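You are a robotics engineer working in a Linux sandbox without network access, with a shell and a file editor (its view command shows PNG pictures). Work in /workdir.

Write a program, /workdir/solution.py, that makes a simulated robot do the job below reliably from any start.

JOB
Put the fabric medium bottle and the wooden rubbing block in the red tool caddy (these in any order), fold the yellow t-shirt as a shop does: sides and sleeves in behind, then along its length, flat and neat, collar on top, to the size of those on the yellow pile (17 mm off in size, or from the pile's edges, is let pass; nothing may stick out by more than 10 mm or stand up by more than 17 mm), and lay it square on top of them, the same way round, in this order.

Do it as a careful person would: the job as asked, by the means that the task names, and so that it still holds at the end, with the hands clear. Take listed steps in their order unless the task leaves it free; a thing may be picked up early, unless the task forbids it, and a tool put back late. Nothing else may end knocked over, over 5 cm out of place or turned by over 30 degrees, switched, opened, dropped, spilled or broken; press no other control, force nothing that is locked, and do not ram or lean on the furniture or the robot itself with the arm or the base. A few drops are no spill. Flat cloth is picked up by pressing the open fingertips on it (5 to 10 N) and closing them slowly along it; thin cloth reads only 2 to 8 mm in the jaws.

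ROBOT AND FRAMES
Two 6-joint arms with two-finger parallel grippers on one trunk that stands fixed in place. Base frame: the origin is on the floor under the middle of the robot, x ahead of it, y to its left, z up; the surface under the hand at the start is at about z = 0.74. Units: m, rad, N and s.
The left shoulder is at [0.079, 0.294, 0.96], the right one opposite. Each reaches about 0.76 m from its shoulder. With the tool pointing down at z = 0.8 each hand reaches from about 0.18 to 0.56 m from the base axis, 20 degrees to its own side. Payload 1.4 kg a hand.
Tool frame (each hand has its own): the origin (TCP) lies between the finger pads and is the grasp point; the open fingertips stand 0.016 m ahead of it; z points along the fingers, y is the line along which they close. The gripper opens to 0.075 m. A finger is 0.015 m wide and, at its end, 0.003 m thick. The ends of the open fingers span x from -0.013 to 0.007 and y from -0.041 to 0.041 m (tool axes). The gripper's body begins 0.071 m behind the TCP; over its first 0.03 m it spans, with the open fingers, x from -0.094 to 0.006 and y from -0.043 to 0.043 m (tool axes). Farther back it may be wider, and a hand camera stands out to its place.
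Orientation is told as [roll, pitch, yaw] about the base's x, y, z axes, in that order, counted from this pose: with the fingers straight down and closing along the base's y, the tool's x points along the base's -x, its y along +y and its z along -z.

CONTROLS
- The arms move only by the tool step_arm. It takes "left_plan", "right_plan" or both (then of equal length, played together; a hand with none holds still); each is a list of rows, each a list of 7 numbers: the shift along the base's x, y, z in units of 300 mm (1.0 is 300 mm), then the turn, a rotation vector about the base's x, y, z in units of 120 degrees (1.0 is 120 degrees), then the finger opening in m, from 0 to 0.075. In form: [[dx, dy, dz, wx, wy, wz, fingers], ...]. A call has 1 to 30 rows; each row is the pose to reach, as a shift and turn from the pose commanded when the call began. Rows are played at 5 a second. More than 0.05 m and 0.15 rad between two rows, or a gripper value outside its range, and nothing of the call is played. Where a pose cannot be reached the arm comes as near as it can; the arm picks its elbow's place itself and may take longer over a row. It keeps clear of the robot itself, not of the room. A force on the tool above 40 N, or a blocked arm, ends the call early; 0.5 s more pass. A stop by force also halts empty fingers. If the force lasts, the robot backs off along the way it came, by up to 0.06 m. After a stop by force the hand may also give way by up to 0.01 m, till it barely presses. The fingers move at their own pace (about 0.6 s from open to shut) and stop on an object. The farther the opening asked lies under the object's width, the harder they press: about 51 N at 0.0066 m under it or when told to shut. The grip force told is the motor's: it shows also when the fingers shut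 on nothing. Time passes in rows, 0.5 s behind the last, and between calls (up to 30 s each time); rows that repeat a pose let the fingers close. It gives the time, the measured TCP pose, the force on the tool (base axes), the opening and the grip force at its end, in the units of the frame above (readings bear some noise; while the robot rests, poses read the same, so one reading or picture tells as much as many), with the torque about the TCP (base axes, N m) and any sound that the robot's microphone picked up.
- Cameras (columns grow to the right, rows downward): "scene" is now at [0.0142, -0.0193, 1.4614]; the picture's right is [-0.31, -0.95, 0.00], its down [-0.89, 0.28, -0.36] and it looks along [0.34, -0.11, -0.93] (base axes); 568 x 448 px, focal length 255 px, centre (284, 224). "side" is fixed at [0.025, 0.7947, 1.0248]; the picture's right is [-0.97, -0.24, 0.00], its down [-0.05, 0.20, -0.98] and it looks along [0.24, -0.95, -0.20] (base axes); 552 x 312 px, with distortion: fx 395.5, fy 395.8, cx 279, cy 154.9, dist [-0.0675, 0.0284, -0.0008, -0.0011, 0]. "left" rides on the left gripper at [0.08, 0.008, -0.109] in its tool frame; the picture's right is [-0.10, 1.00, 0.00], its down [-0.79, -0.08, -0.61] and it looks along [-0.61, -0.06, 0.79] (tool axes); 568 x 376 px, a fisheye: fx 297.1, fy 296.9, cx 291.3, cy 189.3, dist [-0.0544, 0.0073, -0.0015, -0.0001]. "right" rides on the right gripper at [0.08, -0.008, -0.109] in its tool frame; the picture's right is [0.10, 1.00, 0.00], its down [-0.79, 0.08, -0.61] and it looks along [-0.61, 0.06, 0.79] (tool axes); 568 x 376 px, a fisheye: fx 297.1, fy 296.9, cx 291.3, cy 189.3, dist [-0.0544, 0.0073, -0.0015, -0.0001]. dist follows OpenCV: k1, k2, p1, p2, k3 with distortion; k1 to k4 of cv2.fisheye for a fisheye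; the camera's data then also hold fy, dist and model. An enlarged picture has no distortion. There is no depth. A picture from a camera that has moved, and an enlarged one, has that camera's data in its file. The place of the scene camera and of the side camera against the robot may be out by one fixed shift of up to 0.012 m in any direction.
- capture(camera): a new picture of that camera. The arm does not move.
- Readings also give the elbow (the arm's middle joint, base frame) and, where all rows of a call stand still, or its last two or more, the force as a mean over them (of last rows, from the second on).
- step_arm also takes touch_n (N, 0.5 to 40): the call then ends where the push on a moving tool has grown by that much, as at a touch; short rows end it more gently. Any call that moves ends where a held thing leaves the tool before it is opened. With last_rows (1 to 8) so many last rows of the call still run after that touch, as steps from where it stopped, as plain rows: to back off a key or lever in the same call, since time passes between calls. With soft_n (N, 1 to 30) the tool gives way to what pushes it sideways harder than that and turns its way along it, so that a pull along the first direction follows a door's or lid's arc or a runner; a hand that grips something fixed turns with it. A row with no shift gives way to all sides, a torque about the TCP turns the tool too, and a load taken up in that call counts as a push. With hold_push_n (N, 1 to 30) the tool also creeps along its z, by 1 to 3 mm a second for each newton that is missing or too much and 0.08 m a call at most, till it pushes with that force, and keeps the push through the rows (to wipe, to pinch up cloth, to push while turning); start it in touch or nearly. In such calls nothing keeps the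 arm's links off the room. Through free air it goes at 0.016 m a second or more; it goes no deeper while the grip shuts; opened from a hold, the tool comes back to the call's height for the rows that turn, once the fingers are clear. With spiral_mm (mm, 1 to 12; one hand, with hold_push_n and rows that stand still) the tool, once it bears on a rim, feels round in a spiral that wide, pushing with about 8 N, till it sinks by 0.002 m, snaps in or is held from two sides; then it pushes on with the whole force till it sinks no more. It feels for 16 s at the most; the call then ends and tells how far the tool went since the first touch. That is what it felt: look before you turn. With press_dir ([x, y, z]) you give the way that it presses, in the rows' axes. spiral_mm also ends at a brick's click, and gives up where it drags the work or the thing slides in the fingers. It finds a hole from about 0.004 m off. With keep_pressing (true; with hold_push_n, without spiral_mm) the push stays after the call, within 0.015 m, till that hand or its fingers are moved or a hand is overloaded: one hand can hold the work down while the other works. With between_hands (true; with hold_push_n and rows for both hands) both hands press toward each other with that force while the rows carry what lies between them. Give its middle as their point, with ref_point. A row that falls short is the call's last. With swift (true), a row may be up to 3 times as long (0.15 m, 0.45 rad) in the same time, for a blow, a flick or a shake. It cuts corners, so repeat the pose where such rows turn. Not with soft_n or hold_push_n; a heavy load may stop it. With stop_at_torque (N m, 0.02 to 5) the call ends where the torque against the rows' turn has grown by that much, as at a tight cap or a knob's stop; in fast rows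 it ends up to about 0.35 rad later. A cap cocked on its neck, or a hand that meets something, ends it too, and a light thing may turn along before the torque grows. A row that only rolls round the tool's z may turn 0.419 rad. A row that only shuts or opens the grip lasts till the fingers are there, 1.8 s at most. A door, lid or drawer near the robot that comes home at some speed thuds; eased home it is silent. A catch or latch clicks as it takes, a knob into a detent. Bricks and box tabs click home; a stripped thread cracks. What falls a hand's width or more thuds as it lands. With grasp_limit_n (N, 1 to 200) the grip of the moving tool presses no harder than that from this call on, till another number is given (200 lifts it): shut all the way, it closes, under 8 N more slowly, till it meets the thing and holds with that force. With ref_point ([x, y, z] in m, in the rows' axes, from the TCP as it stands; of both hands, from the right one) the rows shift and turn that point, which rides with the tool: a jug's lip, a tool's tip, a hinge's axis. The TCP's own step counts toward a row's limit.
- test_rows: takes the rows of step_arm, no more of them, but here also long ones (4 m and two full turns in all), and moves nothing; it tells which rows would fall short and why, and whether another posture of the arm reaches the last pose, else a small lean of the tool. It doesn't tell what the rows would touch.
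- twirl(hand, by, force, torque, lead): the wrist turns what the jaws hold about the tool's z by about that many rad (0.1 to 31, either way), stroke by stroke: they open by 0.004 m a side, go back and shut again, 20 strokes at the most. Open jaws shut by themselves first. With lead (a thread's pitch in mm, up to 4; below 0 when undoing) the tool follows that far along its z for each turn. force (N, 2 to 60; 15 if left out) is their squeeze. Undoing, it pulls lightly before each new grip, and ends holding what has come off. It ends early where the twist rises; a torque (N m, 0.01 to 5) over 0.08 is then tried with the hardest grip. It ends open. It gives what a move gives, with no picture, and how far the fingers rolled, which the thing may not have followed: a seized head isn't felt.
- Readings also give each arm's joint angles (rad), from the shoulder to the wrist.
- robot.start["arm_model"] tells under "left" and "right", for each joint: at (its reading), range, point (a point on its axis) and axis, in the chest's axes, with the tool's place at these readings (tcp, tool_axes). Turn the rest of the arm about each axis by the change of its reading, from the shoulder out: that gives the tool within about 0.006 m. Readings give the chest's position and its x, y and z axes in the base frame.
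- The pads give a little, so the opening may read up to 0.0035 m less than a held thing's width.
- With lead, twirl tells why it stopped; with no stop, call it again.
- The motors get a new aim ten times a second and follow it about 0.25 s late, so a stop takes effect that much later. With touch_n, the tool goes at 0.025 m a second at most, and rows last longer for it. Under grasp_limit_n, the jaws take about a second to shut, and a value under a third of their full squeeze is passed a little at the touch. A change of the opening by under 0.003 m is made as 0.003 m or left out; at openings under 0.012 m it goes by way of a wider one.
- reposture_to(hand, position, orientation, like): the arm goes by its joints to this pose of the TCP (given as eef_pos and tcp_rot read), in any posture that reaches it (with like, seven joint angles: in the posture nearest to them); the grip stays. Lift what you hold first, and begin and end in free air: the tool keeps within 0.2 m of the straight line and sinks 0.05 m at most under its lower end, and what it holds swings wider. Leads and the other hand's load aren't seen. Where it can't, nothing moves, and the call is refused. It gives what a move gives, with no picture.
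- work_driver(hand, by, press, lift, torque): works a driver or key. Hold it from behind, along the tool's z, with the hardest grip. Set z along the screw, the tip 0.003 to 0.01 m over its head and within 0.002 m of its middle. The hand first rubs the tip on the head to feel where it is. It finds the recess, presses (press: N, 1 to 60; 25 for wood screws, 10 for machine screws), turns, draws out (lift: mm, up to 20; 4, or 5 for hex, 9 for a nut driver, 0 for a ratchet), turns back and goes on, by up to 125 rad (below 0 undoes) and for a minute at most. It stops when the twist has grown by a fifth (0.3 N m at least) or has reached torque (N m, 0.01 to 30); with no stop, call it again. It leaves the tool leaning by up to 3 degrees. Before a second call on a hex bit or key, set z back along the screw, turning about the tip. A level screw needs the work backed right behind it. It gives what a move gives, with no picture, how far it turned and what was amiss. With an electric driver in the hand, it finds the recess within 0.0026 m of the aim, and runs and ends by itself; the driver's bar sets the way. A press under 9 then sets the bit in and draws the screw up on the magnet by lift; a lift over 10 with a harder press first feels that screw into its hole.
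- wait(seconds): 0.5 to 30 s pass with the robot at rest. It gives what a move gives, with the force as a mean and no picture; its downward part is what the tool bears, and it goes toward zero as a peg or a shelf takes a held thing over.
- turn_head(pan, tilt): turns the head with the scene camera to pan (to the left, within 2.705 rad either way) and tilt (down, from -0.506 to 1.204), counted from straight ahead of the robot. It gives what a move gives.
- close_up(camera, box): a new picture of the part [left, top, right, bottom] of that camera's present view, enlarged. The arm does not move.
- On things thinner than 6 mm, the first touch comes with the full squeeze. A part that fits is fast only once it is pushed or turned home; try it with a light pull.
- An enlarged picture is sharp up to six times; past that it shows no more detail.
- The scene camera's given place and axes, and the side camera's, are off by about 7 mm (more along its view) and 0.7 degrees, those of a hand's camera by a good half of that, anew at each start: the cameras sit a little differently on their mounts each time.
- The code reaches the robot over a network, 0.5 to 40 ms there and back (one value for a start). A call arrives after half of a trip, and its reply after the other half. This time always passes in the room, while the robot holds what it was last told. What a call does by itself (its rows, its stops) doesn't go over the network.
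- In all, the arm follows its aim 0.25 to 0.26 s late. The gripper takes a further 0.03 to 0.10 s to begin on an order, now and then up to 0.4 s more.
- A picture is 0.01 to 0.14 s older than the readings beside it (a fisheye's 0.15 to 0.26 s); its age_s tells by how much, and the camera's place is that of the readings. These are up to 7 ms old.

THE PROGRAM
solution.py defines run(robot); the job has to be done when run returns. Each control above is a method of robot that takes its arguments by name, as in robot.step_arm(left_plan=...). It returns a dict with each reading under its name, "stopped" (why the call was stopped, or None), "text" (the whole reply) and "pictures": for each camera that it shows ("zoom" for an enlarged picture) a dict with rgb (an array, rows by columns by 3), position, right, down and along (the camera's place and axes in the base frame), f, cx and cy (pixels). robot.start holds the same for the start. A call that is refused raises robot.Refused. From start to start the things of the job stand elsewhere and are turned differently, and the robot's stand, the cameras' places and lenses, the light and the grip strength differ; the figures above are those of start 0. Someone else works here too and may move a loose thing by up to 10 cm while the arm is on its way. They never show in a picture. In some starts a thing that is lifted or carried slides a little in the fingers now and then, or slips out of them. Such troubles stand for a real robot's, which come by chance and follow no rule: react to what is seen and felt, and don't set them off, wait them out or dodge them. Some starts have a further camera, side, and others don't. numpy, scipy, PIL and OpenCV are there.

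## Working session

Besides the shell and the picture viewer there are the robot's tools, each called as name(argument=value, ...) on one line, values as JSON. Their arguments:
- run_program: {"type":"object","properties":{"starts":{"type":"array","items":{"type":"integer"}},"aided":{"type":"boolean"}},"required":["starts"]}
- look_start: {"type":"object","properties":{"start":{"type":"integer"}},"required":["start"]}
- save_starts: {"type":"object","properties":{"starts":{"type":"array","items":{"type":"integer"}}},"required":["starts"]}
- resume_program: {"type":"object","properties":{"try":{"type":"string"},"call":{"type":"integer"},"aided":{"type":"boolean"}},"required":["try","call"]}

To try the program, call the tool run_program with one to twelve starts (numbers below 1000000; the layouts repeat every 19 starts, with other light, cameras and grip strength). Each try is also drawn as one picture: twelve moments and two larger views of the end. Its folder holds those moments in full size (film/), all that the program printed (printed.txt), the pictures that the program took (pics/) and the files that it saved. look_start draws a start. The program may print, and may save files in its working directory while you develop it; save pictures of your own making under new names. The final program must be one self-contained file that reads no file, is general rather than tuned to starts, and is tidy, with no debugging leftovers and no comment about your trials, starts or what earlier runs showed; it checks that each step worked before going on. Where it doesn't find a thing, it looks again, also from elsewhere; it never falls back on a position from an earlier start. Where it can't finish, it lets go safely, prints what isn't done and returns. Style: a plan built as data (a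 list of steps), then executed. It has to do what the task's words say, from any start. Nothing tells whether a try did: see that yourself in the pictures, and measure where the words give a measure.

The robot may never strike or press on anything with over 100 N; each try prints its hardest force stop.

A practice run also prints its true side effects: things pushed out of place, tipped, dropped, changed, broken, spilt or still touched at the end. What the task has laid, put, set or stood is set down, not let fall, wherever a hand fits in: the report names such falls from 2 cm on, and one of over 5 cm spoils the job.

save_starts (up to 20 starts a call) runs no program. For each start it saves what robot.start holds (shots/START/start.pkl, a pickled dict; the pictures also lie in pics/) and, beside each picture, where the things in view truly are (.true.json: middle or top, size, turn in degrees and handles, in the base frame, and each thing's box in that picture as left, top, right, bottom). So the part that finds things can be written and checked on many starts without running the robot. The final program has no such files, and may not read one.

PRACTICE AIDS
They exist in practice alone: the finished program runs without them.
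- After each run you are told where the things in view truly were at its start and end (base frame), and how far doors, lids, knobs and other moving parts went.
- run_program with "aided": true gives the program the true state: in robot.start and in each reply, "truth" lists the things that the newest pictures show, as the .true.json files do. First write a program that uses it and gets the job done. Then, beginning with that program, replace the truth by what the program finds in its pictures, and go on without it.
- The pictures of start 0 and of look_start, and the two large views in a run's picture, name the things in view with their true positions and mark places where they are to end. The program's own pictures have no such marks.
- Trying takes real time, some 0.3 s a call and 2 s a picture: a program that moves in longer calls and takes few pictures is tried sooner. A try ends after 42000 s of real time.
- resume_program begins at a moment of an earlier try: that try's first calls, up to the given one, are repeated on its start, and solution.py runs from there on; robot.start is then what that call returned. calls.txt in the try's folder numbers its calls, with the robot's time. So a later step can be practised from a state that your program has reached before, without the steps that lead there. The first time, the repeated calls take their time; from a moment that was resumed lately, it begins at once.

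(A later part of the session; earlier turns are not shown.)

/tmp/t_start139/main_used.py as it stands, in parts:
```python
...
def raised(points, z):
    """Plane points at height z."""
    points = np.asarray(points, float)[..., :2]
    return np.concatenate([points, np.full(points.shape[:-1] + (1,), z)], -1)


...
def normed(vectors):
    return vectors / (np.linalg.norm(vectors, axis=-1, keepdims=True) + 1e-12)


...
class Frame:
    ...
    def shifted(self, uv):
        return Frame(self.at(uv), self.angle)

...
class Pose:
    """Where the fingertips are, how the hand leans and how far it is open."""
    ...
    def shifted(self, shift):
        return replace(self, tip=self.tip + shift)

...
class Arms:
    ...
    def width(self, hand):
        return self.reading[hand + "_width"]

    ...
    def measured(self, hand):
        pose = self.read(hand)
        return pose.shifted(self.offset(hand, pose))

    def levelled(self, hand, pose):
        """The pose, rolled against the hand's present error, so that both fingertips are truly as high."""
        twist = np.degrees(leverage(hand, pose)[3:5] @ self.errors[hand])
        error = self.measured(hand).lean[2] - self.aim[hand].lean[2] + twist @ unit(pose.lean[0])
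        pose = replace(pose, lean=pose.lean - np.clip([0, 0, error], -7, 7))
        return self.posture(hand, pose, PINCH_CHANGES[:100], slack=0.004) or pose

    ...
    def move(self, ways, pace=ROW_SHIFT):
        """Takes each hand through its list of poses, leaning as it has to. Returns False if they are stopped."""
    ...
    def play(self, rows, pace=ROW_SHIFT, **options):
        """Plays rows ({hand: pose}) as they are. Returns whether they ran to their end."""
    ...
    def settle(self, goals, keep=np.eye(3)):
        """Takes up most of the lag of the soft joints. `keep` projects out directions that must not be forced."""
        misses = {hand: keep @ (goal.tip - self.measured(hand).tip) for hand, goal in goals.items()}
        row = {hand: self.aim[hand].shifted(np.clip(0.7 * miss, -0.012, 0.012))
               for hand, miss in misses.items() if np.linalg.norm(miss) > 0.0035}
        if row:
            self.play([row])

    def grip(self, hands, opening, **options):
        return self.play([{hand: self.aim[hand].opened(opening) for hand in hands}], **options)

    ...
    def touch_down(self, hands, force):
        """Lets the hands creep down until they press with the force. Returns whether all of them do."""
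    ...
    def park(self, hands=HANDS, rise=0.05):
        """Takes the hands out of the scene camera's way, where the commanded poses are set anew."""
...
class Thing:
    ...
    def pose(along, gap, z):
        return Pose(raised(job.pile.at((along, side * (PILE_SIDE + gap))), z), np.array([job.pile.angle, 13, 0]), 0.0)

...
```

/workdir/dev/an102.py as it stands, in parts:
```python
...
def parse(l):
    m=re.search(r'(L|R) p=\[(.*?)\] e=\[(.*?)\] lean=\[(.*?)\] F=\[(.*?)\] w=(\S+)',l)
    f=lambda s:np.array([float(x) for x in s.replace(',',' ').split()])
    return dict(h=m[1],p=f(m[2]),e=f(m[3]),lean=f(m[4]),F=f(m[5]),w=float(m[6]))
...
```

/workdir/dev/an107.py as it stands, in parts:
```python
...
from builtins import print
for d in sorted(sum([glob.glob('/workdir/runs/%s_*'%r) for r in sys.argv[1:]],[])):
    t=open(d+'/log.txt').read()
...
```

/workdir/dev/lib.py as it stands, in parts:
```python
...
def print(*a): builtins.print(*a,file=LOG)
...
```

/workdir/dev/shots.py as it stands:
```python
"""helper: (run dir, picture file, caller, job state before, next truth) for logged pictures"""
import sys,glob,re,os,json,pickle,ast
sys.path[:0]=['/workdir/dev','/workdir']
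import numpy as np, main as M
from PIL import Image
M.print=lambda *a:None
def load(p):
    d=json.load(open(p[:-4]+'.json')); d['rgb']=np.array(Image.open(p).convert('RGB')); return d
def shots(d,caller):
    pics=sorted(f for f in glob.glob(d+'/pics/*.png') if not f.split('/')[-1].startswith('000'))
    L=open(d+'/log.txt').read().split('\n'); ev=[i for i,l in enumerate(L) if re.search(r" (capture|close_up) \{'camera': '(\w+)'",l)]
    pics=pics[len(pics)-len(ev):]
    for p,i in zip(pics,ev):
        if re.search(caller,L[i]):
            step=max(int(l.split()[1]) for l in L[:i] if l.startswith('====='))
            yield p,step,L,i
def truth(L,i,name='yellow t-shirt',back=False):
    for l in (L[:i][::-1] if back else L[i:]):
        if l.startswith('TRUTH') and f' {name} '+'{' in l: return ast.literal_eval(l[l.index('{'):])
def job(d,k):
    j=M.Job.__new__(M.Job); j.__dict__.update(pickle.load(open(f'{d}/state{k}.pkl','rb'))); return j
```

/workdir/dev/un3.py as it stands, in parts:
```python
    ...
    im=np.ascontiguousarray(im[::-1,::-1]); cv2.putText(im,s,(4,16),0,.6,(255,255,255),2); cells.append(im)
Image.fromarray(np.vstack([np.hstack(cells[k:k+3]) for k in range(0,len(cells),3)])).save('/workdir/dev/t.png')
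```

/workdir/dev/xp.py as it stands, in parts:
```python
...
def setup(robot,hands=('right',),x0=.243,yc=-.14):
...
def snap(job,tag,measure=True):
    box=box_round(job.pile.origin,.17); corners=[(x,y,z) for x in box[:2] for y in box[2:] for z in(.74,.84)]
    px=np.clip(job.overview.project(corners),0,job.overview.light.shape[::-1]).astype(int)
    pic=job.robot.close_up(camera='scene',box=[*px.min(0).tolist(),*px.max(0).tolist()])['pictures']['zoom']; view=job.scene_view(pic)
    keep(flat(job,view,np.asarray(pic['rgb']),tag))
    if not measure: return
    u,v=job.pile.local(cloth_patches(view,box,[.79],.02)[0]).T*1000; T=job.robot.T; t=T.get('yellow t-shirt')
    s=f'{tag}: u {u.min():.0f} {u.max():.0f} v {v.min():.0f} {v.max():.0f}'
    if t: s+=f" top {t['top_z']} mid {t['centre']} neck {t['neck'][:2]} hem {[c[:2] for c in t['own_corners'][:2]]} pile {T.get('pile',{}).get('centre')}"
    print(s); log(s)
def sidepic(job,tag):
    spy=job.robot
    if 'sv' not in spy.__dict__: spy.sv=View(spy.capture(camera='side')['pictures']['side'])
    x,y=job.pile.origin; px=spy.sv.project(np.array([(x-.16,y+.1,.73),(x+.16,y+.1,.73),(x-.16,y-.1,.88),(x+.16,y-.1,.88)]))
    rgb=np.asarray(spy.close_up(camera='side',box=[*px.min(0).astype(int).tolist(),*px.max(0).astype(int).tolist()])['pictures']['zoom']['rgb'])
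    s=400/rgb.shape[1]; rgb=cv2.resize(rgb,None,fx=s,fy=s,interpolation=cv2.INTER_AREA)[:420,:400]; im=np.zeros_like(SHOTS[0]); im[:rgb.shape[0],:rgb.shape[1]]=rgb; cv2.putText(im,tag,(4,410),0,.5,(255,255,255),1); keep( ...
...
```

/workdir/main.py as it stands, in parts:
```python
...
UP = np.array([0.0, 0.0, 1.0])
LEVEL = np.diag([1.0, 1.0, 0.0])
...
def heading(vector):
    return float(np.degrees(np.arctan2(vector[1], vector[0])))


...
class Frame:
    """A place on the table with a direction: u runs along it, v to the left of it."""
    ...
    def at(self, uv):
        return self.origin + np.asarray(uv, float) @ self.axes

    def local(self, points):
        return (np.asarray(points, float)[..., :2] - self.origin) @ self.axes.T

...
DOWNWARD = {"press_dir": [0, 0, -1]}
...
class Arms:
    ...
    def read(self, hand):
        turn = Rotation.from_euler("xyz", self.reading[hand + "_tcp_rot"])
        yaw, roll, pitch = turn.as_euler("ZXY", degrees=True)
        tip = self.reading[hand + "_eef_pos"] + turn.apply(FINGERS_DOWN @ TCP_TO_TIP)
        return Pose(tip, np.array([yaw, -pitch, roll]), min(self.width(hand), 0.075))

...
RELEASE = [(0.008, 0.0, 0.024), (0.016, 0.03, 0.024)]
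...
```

```bash
cd /workdir/dev; cat > an110.py <<'E'
from shots import *
from main import Frame,heading
from builtins import print
np.set_printoptions(precision=0,suppress=True,linewidth=220)
for d in sorted(sum([glob.glob('/workdir/runs/%s_*'%r) for r in sys.argv[1:]],[])):
    if not os.path.exists(d+'/log.txt'): continue
    t=open(d+'/log.txt').read()
    g=lambda tag,n='yellow t-shirt':(lambda m:eval(m[-1]) if m else None)(re.findall(r'TRUTH %s %s (.*)'%(tag,n),t))
    S=g('strip')
    if not g('folded') or not S: continue
    def K(T):
        k=np.array(T['corners'])[:,:2]; k=k[np.argsort(k[:,0])]
        return k[:2][np.argsort(k[:2,1])],k[2:][np.argsort(k[2:,1])]
    n,f=K(S); fs=Frame(np.array(S['neck'][:2]),heading(f.mean(0)-n.mean(0))); s0=fs.local(np.array(S['own_corners']))
    L6=t.split('===== 6')[1].split('===== 7')[0]
    h=re.search(r"held \{'left': array\(\[(.*?)\]\), 'right': array\(\[(.*?)\]\)",L6); hu=[float(x.split(',')[0])*1000 for x in h.groups()]
    w=[float(x)*1000 for x in re.findall(r'grip<pinch n=1 [LR] .* w=(\S+)',L6)]
    line=d[14:].replace('start','').ljust(7)+' held %4.0f %4.0f n%d w %3.1f %3.1f'%(*hu,len(w),*w[-2:])
    for tag in('folded','done'):
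        T=g(tag)
        if not T: continue
        # frame of the top half from the neck and the two sleeve corners
        a=np.vstack([[0,0],s0[2:]]); b=np.vstack([T['neck'][:2],np.array(T['own_corners'])[2:,:2]]); n,f=K(T)
        F=Frame(b[0],heading(b[0]-n.mean(0))-heading(-fs.local(K(S)[0].mean(0)*.5+K(S)[1].mean(0)*.5)))
        hem=F.local(np.array(T['own_corners']))[:2]
        line+=f' | {tag[0]} crease L,R {-F.local(n)[::-1,0]*1000} hem u {hem[:,0]*1000} dv {(hem[:,1]-s0[:2,1])*1000}'
    print(line)
E
python3 an110.py 034 035 036 037 038 039 040 041 042 2>&1 | cut -c1-200; grep -h "^FOLD_FROM" src_03[4-9]/f_fold.py src_04[0-2]/f_fold.py
```

```text
034_10  held -218 -220 n2 w 6.0 4.8 | f crease L,R [215. 208.] hem u [-101.  -91.] dv [14. 10.]
034_12  held -213 -218 n2 w 8.2 4.1 | f crease L,R [217. 198.] hem u [-126.  -86.] dv [11. -7.] | d crease L,R [215. 198.] hem u [-23.  -9.] dv [ 24. -42.]
034_18  held -215 -216 n2 w 7.0 7.7 | f crease L,R [204. 189.] hem u [-78. -88.] dv [ 18. -17.] | d crease L,R [204. 207.] hem u [-7.  9.] dv [ 13. -47.]
034_2   held -219 -216 n2 w 4.3 5.0 | f crease L,R [211. 195.] hem u [-101. -110.] dv [27. 16.]
034_4   held -219 -221 n2 w 4.7 3.6 | f crease L,R [214. 215.] hem u [-84. -88.] dv [ 5. -0.]
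034_9   held -220 -219 n2 w 7.2 8.0 | f crease L,R [220. 212.] hem u [-118. -123.] dv [21.  1.] | d crease L,R [222. 219.] hem u [-37. -35.] dv [25. -9.]
035_10  held -218 -218 n2 w 4.8 3.9 | f crease L,R [205. 181.] hem u [-84. -76.] dv [ 1. -4.] | d crease L,R [200. 199.] hem u [6. 2.] dv [-13. -42.]
035_12  held -217 -219 n2 w 7.1 3.9 | f crease L,R [228. 192.] hem u [-122.  -77.] dv [15. 15.] | d crease L,R [223. 186.] hem u [-27. -14.] dv [34. -1.]
035_18  held -217 -218 n2 w 7.2 7.2 | f crease L,R [208. 186.] hem u [-90. -97.] dv [ 9. -3.] | d crease L,R [207. 193.] hem u [-12.   6.] dv [  6. -17.]
035_2   held -218 -219 n2 w 5.5 4.8 | f crease L,R [214. 198.] hem u [-105. -104.] dv [9. 7.] | d crease L,R [164. 210.] hem u [9. 4.] dv [-54. -61.]
035_4   held -221 -220 n2 w 7.0 4.6 | f crease L,R [233. 194.] hem u [-61. -82.] dv [41. 21.] | d crease L,R [231. 207.] hem u [-47. -16.] dv [ 44. -35.]
036_10  held -222 -221 n2 w 5.1 3.6 | f crease L,R [212. 207.] hem u [-152. -154.] dv [10. 12.] | d crease L,R [218. 211.] hem u [-25. -17.] dv [  1. -12.]
036_28  held -224 -222 n2 w 7.0 6.1 | f crease L,R [218. 214.] hem u [-139. -120.] dv [-8.  6.] | d crease L,R [211. 216.] hem u [-20. -16.] dv [-16. -27.]
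036_4   held -220 -222 n2 w 6.5 3.6 | f crease L,R [235. 212.] hem u [-172. -167.] dv [16. 17.]
036_40  held -223 -222 n2 w 5.8 6.4 | f crease L,R [207. 196.] hem u [-180. -162.] dv [-17. -20.] | d crease L,R [197. 204.] hem u [ 3. -3.] dv [-30. -41.]
036_7   held -220 -220 n2 w 6.1 4.4 | f crease L,R [221. 212.] hem u [-164. -168.] dv [-5. -0.] | d crease L,R [208. 215.] hem u [-22. -18.] dv [-8. -7.]
037_12  held -218 -221 n2 w 7.1 6.6 | f crease L,R [206. 211.] hem u [-118. -100.] dv [ 2. -6.] | d crease L,R [216. 217.] hem u [-11. -18.] dv [21. -6.]
037_14  held -216 -222 n2 w 4.7 6.5 | f crease L,R [218. 210.] hem u [-166. -134.] dv [-32.   1.]
037_17  held -220 -220 n2 w 5.6 6.8 | f crease L,R [208. 201.] hem u [-150. -133.] dv [-20.  -4.]
037_4   held -221 -223 n2 w 8.4 4.4 | f crease L,R [224. 214.] hem u [-134. -117.] dv [15. 16.]
037_40  held -224 -224 n2 w 4.6 6.2 | f crease L,R [208. 202.] hem u [ -84. -109.] dv [ 4. -2.] | d crease L,R [204. 210.] hem u [-22. -17.] dv [-15. -22.]
037_9   held -222 -222 n2 w 7.2 4.8 | f crease L,R [206. 212.] hem u [-145. -136.] dv [ 4. -3.] | d crease L,R [199. 199.] hem u [3. 1.] dv [  5. -15.]
038_12  held -220 -219 n2 w 7.8 6.5 | f crease L,R [228. 208.] hem u [-174. -176.] dv [16. 21.] | d crease L,R [229. 215.] hem u [-57. -20.] dv [39. 41.]
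038_14  held -223 -221 n2 w 4.7 6.5 | f crease L,R [206. 211.] hem u [-146. -125.] dv [-18. -15.]
038_17  held -222 -221 n2 w 7.2 5.4 | f crease L,R [215. 207.] hem u [-139. -117.] dv [-20.  -0.] | d crease L,R [103. 213.] hem u [-47. -16.] dv [-61. -73.]
038_4   held -220 -223 n2 w 7.0 3.4 | f crease L,R [228. 199.] hem u [-150. -160.] dv [38. 18.]
038_40  held -224 -223 n2 w 3.6 7.6 | f crease L,R [218. 202.] hem u [-145. -108.] dv [-10.  -5.] | d crease L,R [221. 204.] hem u [-15. -33.] dv [14.  5.]
038_9   held -220 -221 n2 w 8.0 7.2 | f crease L,R [219. 207.] hem u [-160. -147.] dv [-16.  -2.] | d crease L,R [219. 215.] hem u [-21. -13.] dv [40. 10.]
039_47  held -222 -222 n2 w 6.3 6.9 | f crease L,R [232. 206.] hem u [-142. -129.] dv [33.  7.] | d crease L,R [239. 210.] hem u [-59. -29.] dv [51.  8.]
039_52  held -222 -224 n2 w 6.9 3.0 | f crease L,R [203. 202.] hem u [-148. -148.] dv [6. 3.] | d crease L,R [212. 202.] hem u [3. 1.] dv [ 1. -6.]
039_55  held -221 -222 n2 w 6.6 7.0 | f crease L,R [212. 203.] hem u [-155. -156.] dv [7. 5.] | d crease L,R [222. 210.] hem u [-20. -17.] dv [24. 13.]
039_57  held -218 -223 n2 w 4.8 6.1 | f crease L,R [228. 192.] hem u [-154. -148.] dv [22. 10.] | d crease L,R [223. 190.] hem u [-32.   6.] dv [63. 45.]
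039_59  held -220 -221 n2 w 4.7 7.1 | f crease L,R [229. 211.] hem u [-167. -154.] dv [22.  8.] | d crease L,R [229. 220.] hem u [-47. -29.] dv [44. 13.]
039_61  held -223 -223 n2 w 6.7 6.7 | f crease L,R [232. 213.] hem u [-147. -135.] dv [ 9. 11.] | d crease L,R [233. 210.] hem u [-49. -24.] dv [30. 25.]
040_49  held -216 -224 n2 w 4.5 4.0 | f crease L,R [205. 203.] hem u [-99. -95.] dv [-22. -19.] | d crease L,R [209. 217.] hem u [-24. -20.] dv [-15. -29.]
040_60  held -214 -223 n2 w 5.9 7.1 | f crease L,R [221. 209.] hem u [-134. -130.] dv [ 4. 16.] | d crease L,R [219. 198.] hem u [-25. -14.] dv [20. 14.]
040_66  held -211 -223 n2 w 4.8 6.1 | f crease L,R [206. 213.] hem u [-177. -140.] dv [  5. -12.] | d crease L,R [209. 195.] hem u [-2. -6.] dv [56. 14.]
040_74  held -216 -224 n2 w 5.6 6.1 | f crease L,R [205. 208.] hem u [-132. -123.] dv [17. -6.] | d crease L,R [210. 210.] hem u [-11. -10.] dv [ 25. -11.]
040_80  held -216 -227 n2 w 6.7 5.1 | f crease L,R [229. 209.] hem u [-151. -127.] dv [ -2. -10.] | d crease L,R [232. 211.] hem u [-46. -23.] dv [43.  7.]
041_49  held -216 -224 n2 w 6.3 6.5 | f crease L,R [205. 209.] hem u [-144. -150.] dv [-27. -33.] | d crease L,R [211. 206.] hem u [-24. -16.] dv [-15. -37.]
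041_60  held -214 -225 n2 w 3.7 4.0 | f crease L,R [197. 220.] hem u [-107.  -70.] dv [-49. -58.]
041_66  held -213 -227 n2 w 6.1 3.2 | f crease L,R [218. 206.] hem u [-171. -167.] dv [ 23. -12.] | d crease L,R [216. 210.] hem u [-22. -13.] dv [32.  0.]
041_74  held -211 -232 n3 w 5.8 3.4 | f crease L,R [212. 204.] hem u [-168. -170.] dv [-11. -18.] | d crease L,R [209. 205.] hem u [-21. -11.] dv [ -4. -16.]
041_80  held -211 -226 n2 w 6.9 3.9 | f crease L,R [198. 207.] hem u [-141. -127.] dv [-16. -35.] | d crease L,R [210. 205.] hem u [ -3. -12.] dv [  8. -30.]
042_32  held -212 -224 n2 w 6.4 6.4 | f crease L,R [200. 222.] hem u [-142. -118.] dv [-18. -32.] | d crease L,R [202. 217.] hem u [  5. -22.] dv [-10. -29.]
042_34  held -214 -224 n2 w 6.2 6.9 | f crease L,R [204. 209.] hem u [-140. -146.] dv [-14. -31.] | d crease L,R [209. 207.] hem u [-18.  -8.] dv [ -3. -25.]
042_37  held -212 -224 n2 w 7.4 4.7 | f crease L,R [221. 215.] hem u [-155. -168.] dv [20. -7.] | d crease L,R [225. 212.] hem u [-37. -16.] dv [36.  2.]
042_60  held -214 -226 n2 w 7.4 4.0 | f crease L,R [212. 213.] hem u [-147. -137.] dv [  3. -15.] | d crease L,R [217. 208.] hem u [-12. -18.] dv [24. -7.]
042_66  held -213 -225 n2 w 3.7 6.6 | f crease L,R [228. 206.] hem u [-159. -145.] dv [ 22. -10.] | d crease L,R [229. 215.] hem u [-48. -25.] dv [48. 10.]
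042_78  held -213 -225 n2 w 7.3 7.3 | f crease L,R [214. 208.] hem u [-137. -138.] dv [ 2. -7.] | d crease L,R [203. 209.] hem u [ -4. -11.] dv [ -0. -17.]
FOLD_FROM_COLLAR, PINCH_ASIDE = 0.222, 0.055
FOLD_FROM_COLLAR, PINCH_ASIDE = 0.222, 0.055
FOLD_FROM_COLLAR, PINCH_ASIDE = 0.225, 0.06
FOLD_FROM_COLLAR, PINCH_ASIDE = 0.225, 0.06
FOLD_FROM_COLLAR, PINCH_ASIDE = 0.225, 0.06
FOLD_FROM_COLLAR, PINCH_ASIDE = 0.225, 0.06
FOLD_FROM_COLLAR, PINCH_ASIDE, FOLD_SLANT = 0.222, 0.06, 0.004
FOLD_FROM_COLLAR, PINCH_ASIDE, FOLD_SLANT = 0.222, 0.06, 0.006
FOLD_FROM_COLLAR, PINCH_ASIDE, FOLD_SLANT = 0.222, 0.06, 0.005
```

```bash
cd /workdir/dev; sed -n '/===== 6/,/===== 7/p' ../runs/042_start66/log.txt | cut -c1-175 | tail -42; cat > an111.py <<'E'
from shots import *
from main import Frame,heading
from builtins import print
np.set_printoptions(precision=1,suppress=True,linewidth=220)
def parse(l):
    m=re.search(r'(L|R) p=\[(.*?)\] e=\[(.*?)\] lean=\[(.*?)\] F=\[(.*?)\] w=(\S+)',l)
    f=lambda s:np.array([float(x) for x in s.replace(',',' ').split()])
    return dict(h=m[1],p=f(m[2]),e=f(m[3]),lean=f(m[4]),F=f(m[5]),w=float(m[6]),l=l)
R={'L':[],'R':[]}
for d in sorted(sum([glob.glob('/workdir/runs/%s_*'%r) for r in sys.argv[1:]],[])):
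    t=open(d+'/log.txt').read()
    g=lambda tag,n='yellow t-shirt':(lambda m:eval(m[-1]) if m else None)(re.findall(r'TRUTH %s %s (.*)'%(tag,n),t))
    S,T=g('strip'),g('folded')
    if not T or not S: continue
    def K(T):
        k=np.array(T['corners'])[:,:2]; k=k[np.argsort(k[:,0])]
        return k[:2][np.argsort(k[:2,1])],k[2:][np.argsort(k[2:,1])]
    n,f=K(S); fs=Frame(np.array(S['neck'][:2]),heading(f.mean(0)-n.mean(0))); off=heading(-fs.local(n.mean(0)*.5+f.mean(0)*.5))
    n,f=K(T); F=Frame(np.array(T['neck'][:2]),heading(np.array(T['neck'][:2])-n.mean(0))-off); cr=dict(zip('RL',-F.local(n)[:,0]*1000))
    P=[parse(l) for l in t.split('===== 6')[1].split('===== 7')[0].split('\n') if ' p=' in l]
    for h in 'LR':
        Q=[p for p in P if p['h']==h]; k=max(i for i,p in enumerate(Q) if 'grip<pinch' in p['l']); a,b=Q[k-1],Q[k]
        R[h].append((d[14:].replace('start',''),cr[h],*(fs.local(a['p'])*1000*[-1,1]),(fs.local(b['p'])-fs.local(a['p']))[0]*1000,a['p'][0]*1000,a['p'][2]*1000-740,b['p'][2]*1000-740,a['lean'][0]-fs.angle,a['lean'][1],a['lean'][2],b['lean'][2],b['w']*1000,Q[k+1]['w']*1000))
names='crease u v du x z0 z1 yaw pitch roll0 roll1 w w2'.split()
for h in 'LR':
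    A=np.array([r[1:] for r in R[h]]); print(h,' '.join(f'{n}:{np.corrcoef(A[:,0],A[:,k])[0,1]:.2f}' for k,n in enumerate(names)),'sd',A[:,0].std())
    if h=='L':
        for r in sorted(R[h],key=lambda r:r[1]): print(r[0].ljust(7),' '.join('%6.1f'%x for x in r[1:]))
E
python3 an111.py 036 037 038 039 040 041 042
```

```text
#147 t=None rt=2120 sight<pinch capture {'camera': 'right'}
   > register (array([ 1. , -0.4, -0.1, -0.2, -0.2, -0. ]), 154)
misses {'left': array([-0.0024,  0.0017,  0.    ]), 'right': array([-0.0003,  0.001 ,  0.    ])}
#148 t=157.0 rt=2140 pinch<pinch_across n=1 L p=[ 0.5406 -0.0752  0.7704] e=[-1 -4 -4] lean=[-89  45   0] F=[0.8, 0.2, -2.4] w=0.045 g=0.0
#148 t=157.0 rt=2140 pinch<pinch_across n=1 R p=[ 0.5222 -0.1932  0.7705] e=[ 3  1 -2] lean=[78 37  2] F=[1.2, -0.6, -2.5] w=0.0447 g=0.0
#150 t=158.2 rt=2147 move<approach n=3 L p=[ 0.5371 -0.0705  0.7806] e=[-6  3 -6] lean=[-89  43  -1] F=[10.2, -4.6, -2.0] w=0.045 g=0.1
#150 t=158.2 rt=2147 move<approach n=3 R p=[ 0.5166 -0.1929  0.7883] e=[-3  2  1] lean=[77 36  1] F=[-7.0, 0.4, 1.2] w=0.0447 g=0.1
#151 t=159.2 rt=2155 press_on<pinch n=2 L p=[ 0.5397 -0.0734  0.7577] e=[-4  0  1] lean=[-89  44  -1] F=[0.3, 0.8, 3.8] w=0.045 g=0.1
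#151 t=159.2 rt=2155 press_on<pinch n=2 R p=[ 0.5202 -0.1967  0.7582] e=[ 0 -1  1] lean=[78 36  3] F=[-7.9, 1.0, 1.7] w=0.0447 g=0.0
#152 t=160.3 rt=2182 touch_down<press_on n=3 L p=[ 0.5413 -0.0746  0.7508] e=[-2 -1  6] lean=[-88  44  -1] F=[-7.6, 4.1, 4.8] w=0.045 g=0.4
#152 t=160.3 rt=2182 touch_down<press_on n=3 R p=[ 0.5188 -0.1972  0.7508] e=[-1 -2  6] lean=[78 36  3] F=[-2.7, 0.3, 2.0] w=0.0447 g=0.0
#153 t=161.4 rt=2210 touch_down<press_on n=3 L p=[ 0.5419 -0.0763  0.7499] e=[-2 -3  6] lean=[-88  45  -1] F=[-1.5, 2.1, 6.8] w=0.045 g=0.2
#153 t=161.4 rt=2210 touch_down<press_on n=3 R p=[ 0.5182 -0.1944  0.7481] e=[-2  1  6] lean=[78 37  4] F=[-5.2, -2.2, 10.2] w=0.0447 g=0.2
#154 t=162.6 rt=2247 touch_down<press_on n=3 R p=[ 0.5184 -0.1945  0.7489] e=[-1  1  6] lean=[78 37  4] F=[-0.8, -1.0, 7.9] w=0.0447 g=0.0
#155 t=None rt=2249 sight<pinch capture {'camera': 'left'}
   > register (array([-0.7,  0.1, -0.7,  0.1,  0.2,  0. ]), 132)
#156 t=None rt=2255 sight<pinch capture {'camera': 'right'}
   > register (array([ 1.7, -0.3, -0.2, -0.2, -0.2, -0. ]), 132)
misses {'left': array([ 0.0003, -0.0012,  0.    ]), 'right': array([ 0.0005, -0.0003,  0.    ])}
held {'left': array([-0.213,  0.055]), 'right': array([-0.2249, -0.0578])}
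#157 t=168.3 rt=2426 grip<pinch n=1 L p=[ 0.5446 -0.0814  0.7494] e=[ 1 -8  6] lean=[-89  46   0] F=[-9.1, 5.3, 8.7] w=0.0037 g=57.9
#157 t=168.3 rt=2426 grip<pinch n=1 R p=[ 0.5202 -0.1921  0.7486] e=[0 3 6] lean=[78 37  3] F=[0.3, -0.8, 7.8] w=0.0066 g=9.0
#159 t=173.4 rt=2552 move<carry_cloth n=21 L p=[ 0.3254 -0.0542  0.7572] e=[-2  1 -4] lean=[-97  39   0] F=[0.8, 1.2, 2.9] w=0.0036 g=57.8
#159 t=173.4 rt=2552 move<carry_cloth n=21 R p=[ 0.309  -0.1705  0.7603] e=[-6  1 -1] lean=[79 36  1] F=[-0.6, -0.8, 2.9] w=0.0063 g=7.9
#161 t=174.6 rt=2578 move<let_go n=3 L p=[ 0.3126 -0.0578  0.7855] e=[ 1 -5 -6] lean=[-97  40   1] F=[3.2, -2.9, -3.4] w=0.0236 g=0.0
#161 t=174.6 rt=2578 move<let_go n=3 R p=[ 0.3025 -0.1677  0.7897] e=[ 4  2 -1] lean=[79 37 -1] F=[0.1, -1.3, -3.7] w=0.0243 g=0.0
#163 t=179.3 rt=2591 move<park n=20 L p=[0.3779 0.4144 1.1115] e=[-2 -6 -9] lean=[14 60  0] F=[-2.0, -2.8, -3.8] w=0.0445 g=0.1
#163 t=179.3 rt=2591 move<park n=20 R p=[ 0.4188 -0.4156  1.2756] e=[-1  4 -4] lean=[-13  79   0] F=[-2.7, -0.2, -3.8] w=0.0453 g=0.1
#164 t=180.1 rt=2594 park<let_go reposture_to {'hand': 'left', 'position': [0.3569839003167772, 0.42019597598034525, 1.1322085729271796], 'orientation': [-2.7755575615628914e-
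#165 t=180.8 rt=2595 park<let_go reposture_to {'hand': 'right', 'position': [0.4113409527852411, -0.4153394985155418, 1.266371618868405], 'orientation': [1.942890293094024e-16
HOOK folded
#166 t=None rt=2596 fold_length close_up {'camera': 'side', 'box': [154, 104, 318, 232]}
#167 t=181.8 rt=2599 fold_length wait {'seconds': 0.5}
TRUTH folded yellow t-shirt {'centre': [0.385, -0.108, 0.753], 'corners': [[0.297, -0.191, 0.758], [0.499, -0.216, 0.744], [0.512, -0.045, 0.762], [0.296, -0.018, 0.753]], 'to
TRUTH folded pile {'centre': [0.497, -0.587, 0.771], 'yaw': -89.0, 'tilt': 0}
TRUTH folded pile0 {'centre': [0.507, -0.583, 0.75], 'yaw': -91.0, 'tilt': 0}
errors {'left': array([ 15.6, -11.1,  -8.4,   0.7,  -0.6,  -0.3,   1.2,  -1.1,   2.4]), 'right': array([-9.7, -0.5,  0.6,  0.2, -0.1, -0.2, -2.4, -0.5, -2.2])}
TRUTH (last seen) yellow t-shirt {'centre': [0.385, -0.108, 0.753], 'corners': [[0.297, -0.191, 0.758], [0.499, -0.216, 0.744], [0.512, -0.045, 0.762], [0.296, -0.018, 0.753]]
TRUTH (last seen) pile {'centre': [0.497, -0.587, 0.771], 'yaw': -89.0, 'tilt': 0}
TRUTH (last seen) pile0 {'centre': [0.507, -0.583, 0.75], 'yaw': -91.0, 'tilt': 0}
saved 6 at call 167
===== 7 slide the shirt outward
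L crease:1.00 u:0.53 v:-0.18 du:0.30 x:0.21 z0:0.26 z1:0.09 yaw:-0.07 pitch:0.25 roll0:0.19 roll1:0.23 w:0.17 w2:0.08 sd 10.413049380119109
041_60   196.7  211.7   47.0    2.4  489.8    9.7    9.2  -82.6   44.0    2.0    2.0    3.7    3.7
041_80   197.6  201.3   57.0    3.9  553.7    9.0   10.0  -71.6   45.0    3.0    3.0    6.9    6.7
042_32   199.9  204.6   58.6    2.7  537.5   10.3    9.1  -82.1   45.0   -1.0   -1.0    6.4    6.2
039_52   203.2  205.1   79.0    4.6  489.0    9.0    9.2  -84.4   33.0   -3.0   -2.0    6.9    6.9
042_34   204.5  208.0   66.6    1.8  482.5    8.5    8.0  -80.9   34.0   -1.0    0.0    6.2    6.2
040_49   204.6  208.3   68.5    4.3  485.1    9.7    9.3  -83.6   36.0    0.0    1.0    4.5    4.5
040_74   204.8  206.8   76.0    1.5  476.0    9.9    9.0  -84.2   44.0   -3.0   -3.0    5.6    5.2
041_49   204.9  202.1   77.9   -0.2  483.4    8.5    8.5  -82.8   34.0   -1.0    0.0    6.3    6.0
038_14   205.5  205.6   68.2    0.7  496.7    9.6    9.2  -87.3   33.0   -3.0   -3.0    4.7    4.7
040_66   205.5  207.6   38.1    5.2  530.8   11.1   10.1  -79.9   45.0    0.0    1.0    4.8    4.6
037_9    206.2  210.7   59.0    2.1  525.5   10.2    9.9  -87.6   43.0   -1.0    0.0    7.2    7.0
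037_12   206.4  216.4   59.6    4.3  479.4    9.5    9.0  -93.2   39.0    1.0    2.0    7.1    6.8
036_40   207.2  208.0   49.9    2.0  495.8    8.3    8.2  -90.9   32.0   -1.0   -1.0    5.8    5.6
037_40   207.8  207.7   79.7   -1.4  487.1    9.1    8.1  -93.0   32.0   -2.0   -1.0    4.6    4.6
037_17   208.0  212.5   76.3    1.2  473.4   11.3    9.7  -94.0   39.0   -4.0   -3.0    5.6    5.6
041_74   211.6  207.6   82.2    6.6  481.2    9.9   10.4  -84.7   44.0   -3.0   -2.0    3.4    3.4
039_55   211.8  213.7   61.5    3.2  479.2    9.6    7.9  -82.8   44.0   -3.0   -2.0    6.6    6.6
042_60   212.0  211.9   51.7    3.0  487.7    9.9    9.4  -83.0   45.0    2.0    2.0    7.4    7.4
036_10   212.1  217.6   55.4    4.4  457.3   10.1    8.9  -92.8   38.0    3.0    4.0    5.1    5.1
042_78   213.8  197.2   66.6    2.0  499.6    8.3    7.4  -81.5   32.0   -2.0   -2.0    7.3    7.1
038_17   215.1  215.6   74.0    1.6  471.0    9.2   10.2  -92.6   39.0   -4.0   -4.0    7.2    7.0
038_40   217.8  208.8   44.5    1.8  504.3    8.3    9.0  -78.1   32.0   -2.0   -2.0    3.6    3.5
036_28   217.9  215.1   56.7    2.7  533.9    9.9    9.5  -81.9   45.0   -2.0   -2.0    7.0    6.8
037_14   218.2  207.1   75.2    5.0  493.4    8.3    7.5  -94.1   33.0   -5.0   -4.0    4.7    4.7
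041_66   218.4  208.3   48.3    3.5  542.0   10.5   10.6  -77.6   45.0    0.0    1.0    6.1    5.8
038_9    219.4  214.1   60.5    3.8  526.9    9.4   10.6  -87.8   41.0   -2.0   -1.0    8.0    7.6
040_60   220.6  211.1   54.8    2.8  489.1    9.8    9.8  -85.1   45.0    0.0    1.0    5.9    5.6
042_37   221.0  205.2   63.5    2.0  486.7   12.7    9.0  -85.0   45.0    2.0    3.0    7.4    7.3
036_7    221.2  215.5   56.6    4.7  488.4    9.7    9.1  -93.7   41.0    4.0    5.0    6.1    6.0
037_4    223.6  217.2   60.7    5.2  537.4    9.9    9.3  -86.0   45.0    3.0    4.0    8.4    8.2
042_66   227.8  206.0   48.4    3.3  541.9    9.9    9.4  -81.4   45.0   -1.0    0.0    3.7    3.6
038_12   227.9  218.7   61.7    3.8  467.2    9.2    9.3  -95.7   39.0    1.0    2.0    7.8    7.5
038_4    228.1  215.9   62.1    3.5  525.9   10.1    9.0  -87.3   43.0    2.0    2.0    7.0    4.2
039_57   228.1  215.0   54.7    4.4  475.3   14.5    8.2  -84.4   44.0   -2.0   -1.0    4.8    4.8
040_80   228.8  208.6   56.5    3.6  540.7   11.9    9.4  -77.3   45.0    3.0    4.0    6.7    6.4
039_59   228.8  212.4   70.7    4.3  482.5    8.2    9.2  -82.2   32.0   -1.0   -1.0    4.7    4.7
039_47   231.8  218.0   56.0    3.7  525.1   10.6   10.2  -81.5   45.0   -2.0   -1.0    6.3    5.9
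039_61   232.3  216.8   60.0    3.0  531.3    9.7    9.6  -83.7   45.0    2.0    3.0    6.7    6.4
036_4    234.8  216.2   55.6    4.4  526.6    9.8    8.9  -86.9   43.0    1.0    2.0    6.5    6.3
R crease:1.00 u:0.48 v:-0.19 du:0.33 x:0.18 z0:-0.04 z1:0.14 yaw:-0.18 pitch:0.09 roll0:0.36 roll1:0.34 w:-0.07 w2:0.18 sd 5.814855953172621
```

```bash
cd /workdir/dev; cat > an112.py <<'E'
from shots import *
from main import *
from builtins import print
import cv2
cells=[]
for r in sys.argv[1].split(','):
    d='/workdir/runs/'+r.replace('_','_start'); P=sorted(f for f in glob.glob(d+'/pics/*.png') if '/000_' not in f and 'side' not in f)
    num=lambda p:int(os.path.basename(p)[:3]); kind=lambda p:os.path.basename(p)[4:-4]
    k=next(i for i in range(8,len(P)-2) if [kind(p) for p in P[i:i+3]]==['zoom','left','right'] and num(P[i+2])==num(P[i+1])+1)
    e=next(i for i in range(k+1,len(P)) if kind(P[i])=='zoom')
    ims=[np.asarray(load(p)['rgb'])[:,60:510] for p in P[e-2:e]]
    im=np.ascontiguousarray(np.hstack(ims)); cv2.putText(im,r,(4,20),0,.7,(255,255,255),2); cells.append(im)
Image.fromarray(np.vstack([np.hstack(cells[k:k+2]) for k in range(0,len(cells),2)])).save('/workdir/dev/t.png')
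E
python3 an112.py 041_60,040_80,041_80,042_66,042_32,039_61,042_34,039_59
```

```text
(no output)
```

View /workdir/dev/t.png

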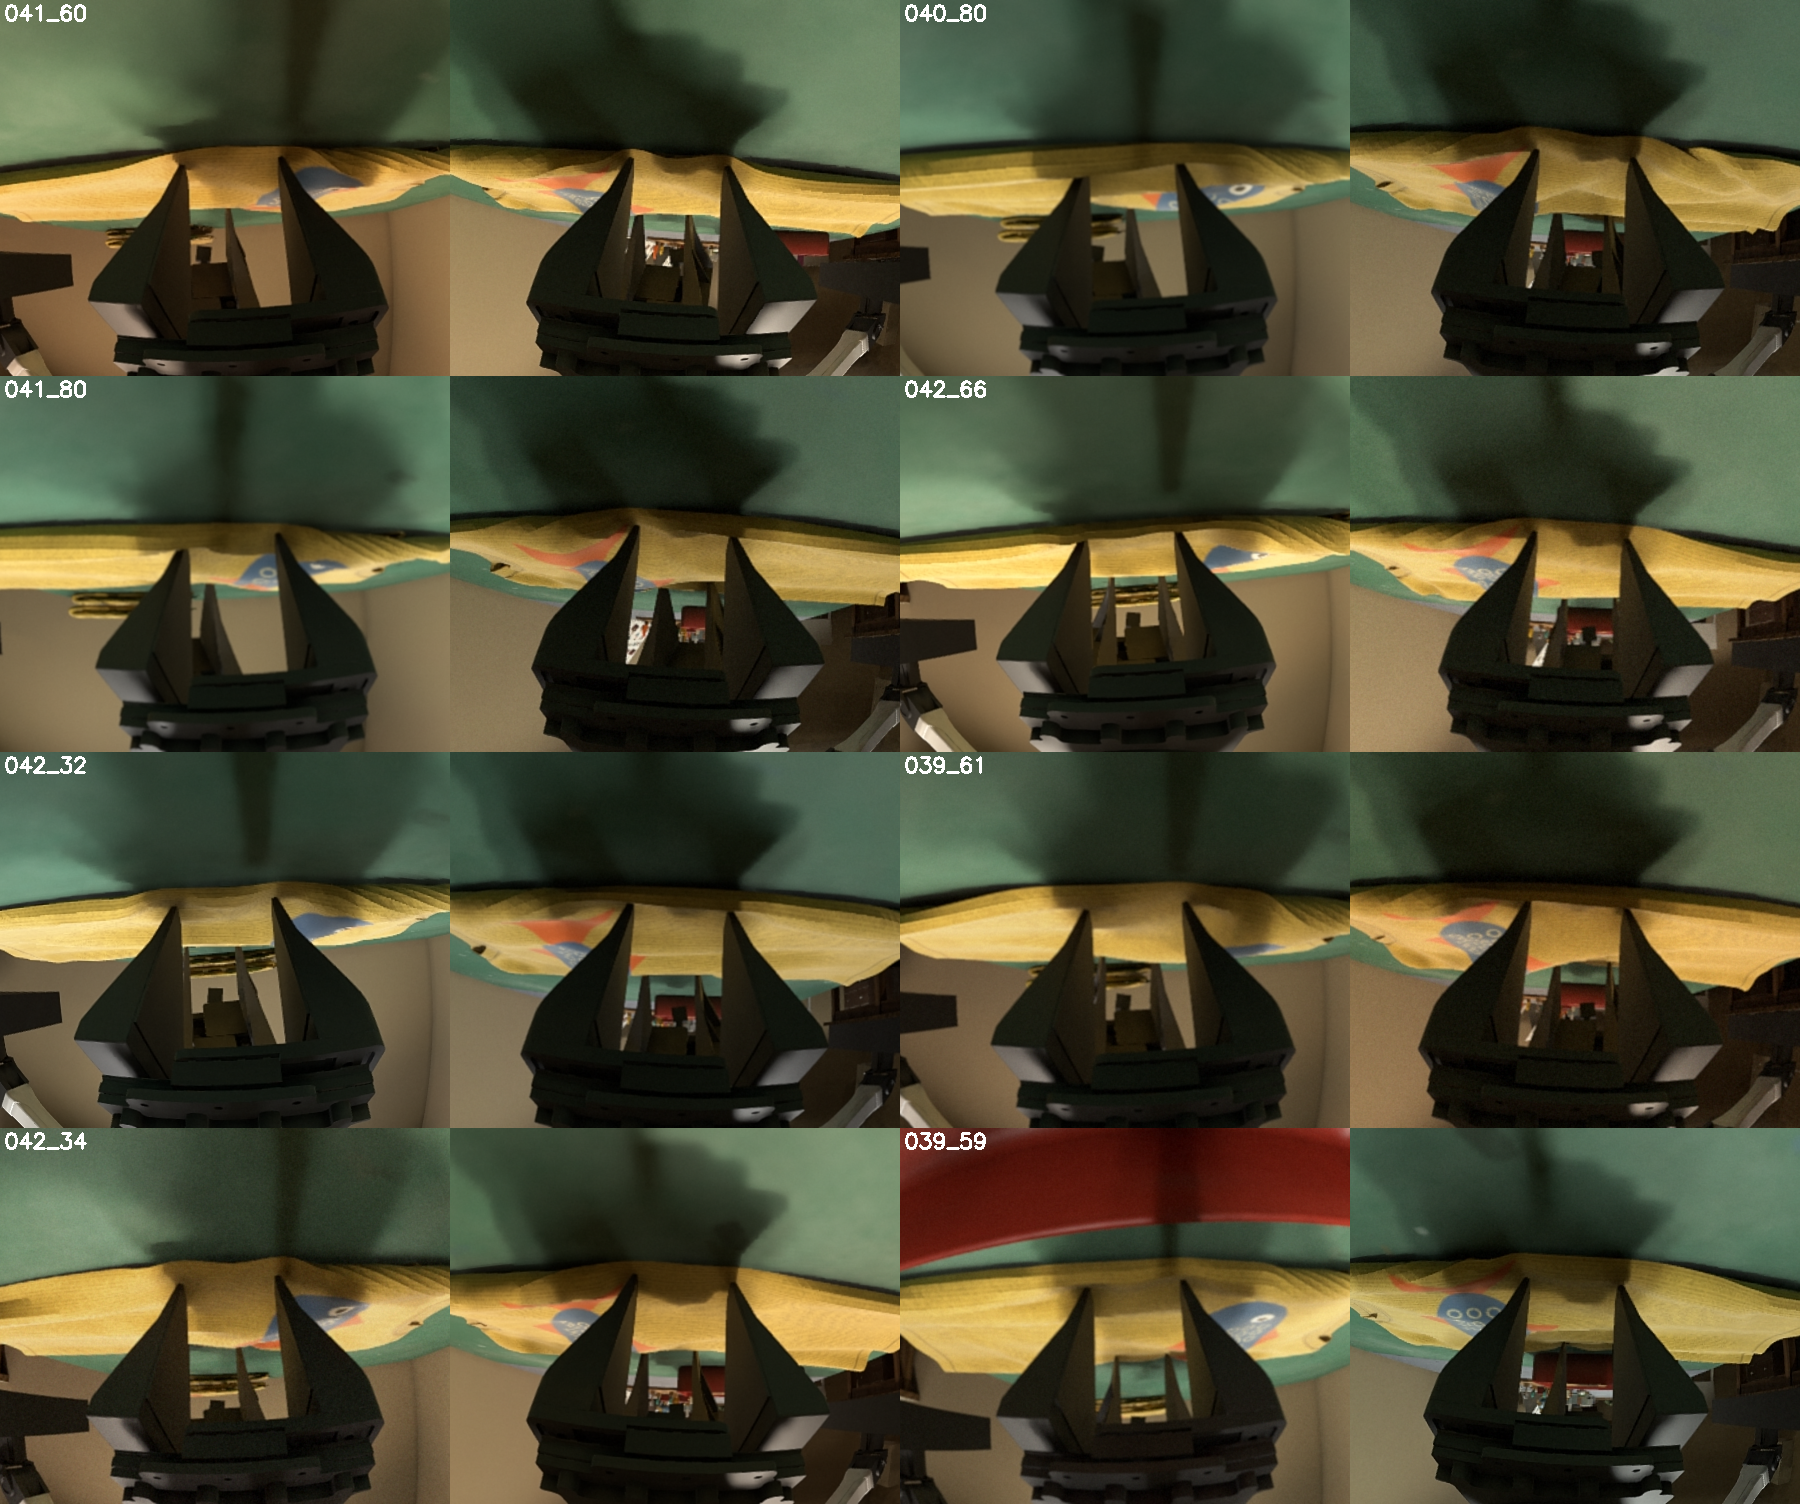

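```bash
cd /workdir/dev; cat >> xp.py <<'E'
def tug(job,at,shift,tag,lift=.025,push=3,opening=.04,yaw=0,pitch=13,release=None,hand='right'):
    arms=job.arms; out=raised(normed(np.array(shift)@job.pile.axes),0.); pose=Pose(raised(job.pile.at(at),.805),np.array([job.pile.angle+yaw,pitch,0]),opening)
    arms.move({hand:[pose.shifted(.06*UP),pose.shifted(.025*UP)]}); arms.settle({hand:pose},keep=LEVEL)
    arms.play([{hand:replace(arms.levelled(hand,pose),tip=raised(arms.aim[hand].tip,.812))}])
    arms.touch_down([hand],push); z=arms.measured(hand).tip[2]
    arms.grip([hand],0.,hold_push_n=push,**DOWNWARD); print(tag,'touch z %.3f w %.4f'%(z,arms.width(hand))); snap(job,tag+' pinched',False)
    a=replace(arms.aim[hand],tip=arms.measured(hand).tip); s=raised(np.array(shift)@job.pile.axes,0.)
    arms.play([{hand:a.shifted(lift*UP)},{hand:a.shifted(lift*UP+s)}],pace=.015); snap(job,tag+' up',False)
    arms.play([{hand:a.shifted(.012*UP+s)}],pace=.015)
    b=arms.aim[hand]
    arms.play([{hand:Pose(b.tip+o*out+u*UP,b.lean,w)} for o,u,w in release or RELEASE],pace=.016)
    arms.park([hand],rise=.05); snap(job,tag)
E
cat > ../solution.py <<'E'
import sys; sys.path.insert(0,'/workdir/dev')
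from xp import *
def run(robot):
    job=setup(robot); snap(job,'start')
    tug(job,(.055,-.06),(0,-.02),'tugR')
    sidepic(job,'end')
E
```

```text
(no output)
```

resume_program(try="044_start139", call=247, aided=true)

```text
start 139: the program ran to its end; ended at 296 s after 33 calls; force stops 0; side effects: tee pile was pushed out of place; fish tee is still touched; picture: runs/048_start139/film.png
truly, at the start (base frame, m): fabric medium bottle middle [0.325, 0.129, 0.79], turned -53.0 degrees; tool caddy top [0.398, 0.245, 0.744], turned -90.0 degrees; wooden rubbing block middle [0.465, 0.129, 0.757], turned -59.0 degrees; yellow t-shirt middle [0.474, -0.14, 0.742], its own corners (two of the hem, then the upper outer ends) [[0.243, 0.027, 0.742], [0.243, -0.306, 0.742], [0.589, -0.392, 0.743], [0.589, 0.112, 0.743]], the middle of its top edge [0.677, -0.14, 0.742], 100% lying open; red tool caddy middle [0.398, 0.245, 0.76], turned -90.0 degrees
truly, at the end (base frame, m): fabric medium bottle middle [0.353, 0.263, 0.794], turned -10.0 degrees; tool caddy top [0.398, 0.245, 0.744], turned -90.0 degrees; wooden rubbing block middle [0.44, 0.242, 0.761], turned -80.0 degrees; yellow t-shirt middle [0.414, -0.448, 1.033], its own corners (two of the hem, then the upper outer ends) [[0.396, -0.398, 0.798], [0.445, -0.502, 0.86], [0.467, -0.508, 1.107], [0.445, -0.409, 0.94]], the middle of its top edge [0.457, -0.418, 1.197], 10% lying open; red tool caddy middle [0.398, 0.245, 0.76], turned -90.0 degrees
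start: u -123 107 v -114 92 top 0.816 mid [0.335, -0.103, 0.793] neck [0.447, -0.1] hem [[0.444, -0.079], [0.422, -0.154]] pile [0.357, -0.099, 0.771]
tugR touch z 0.794 w 0.0081
tugR: u -118 97 v -87 92 top 1.273 mid [0.412, -0.449, 1.032] neck [0.457, -0.42] hem [[0.396, -0.397], [0.438, -0.505]] pile [0.357, -0.099, 0.771]
```

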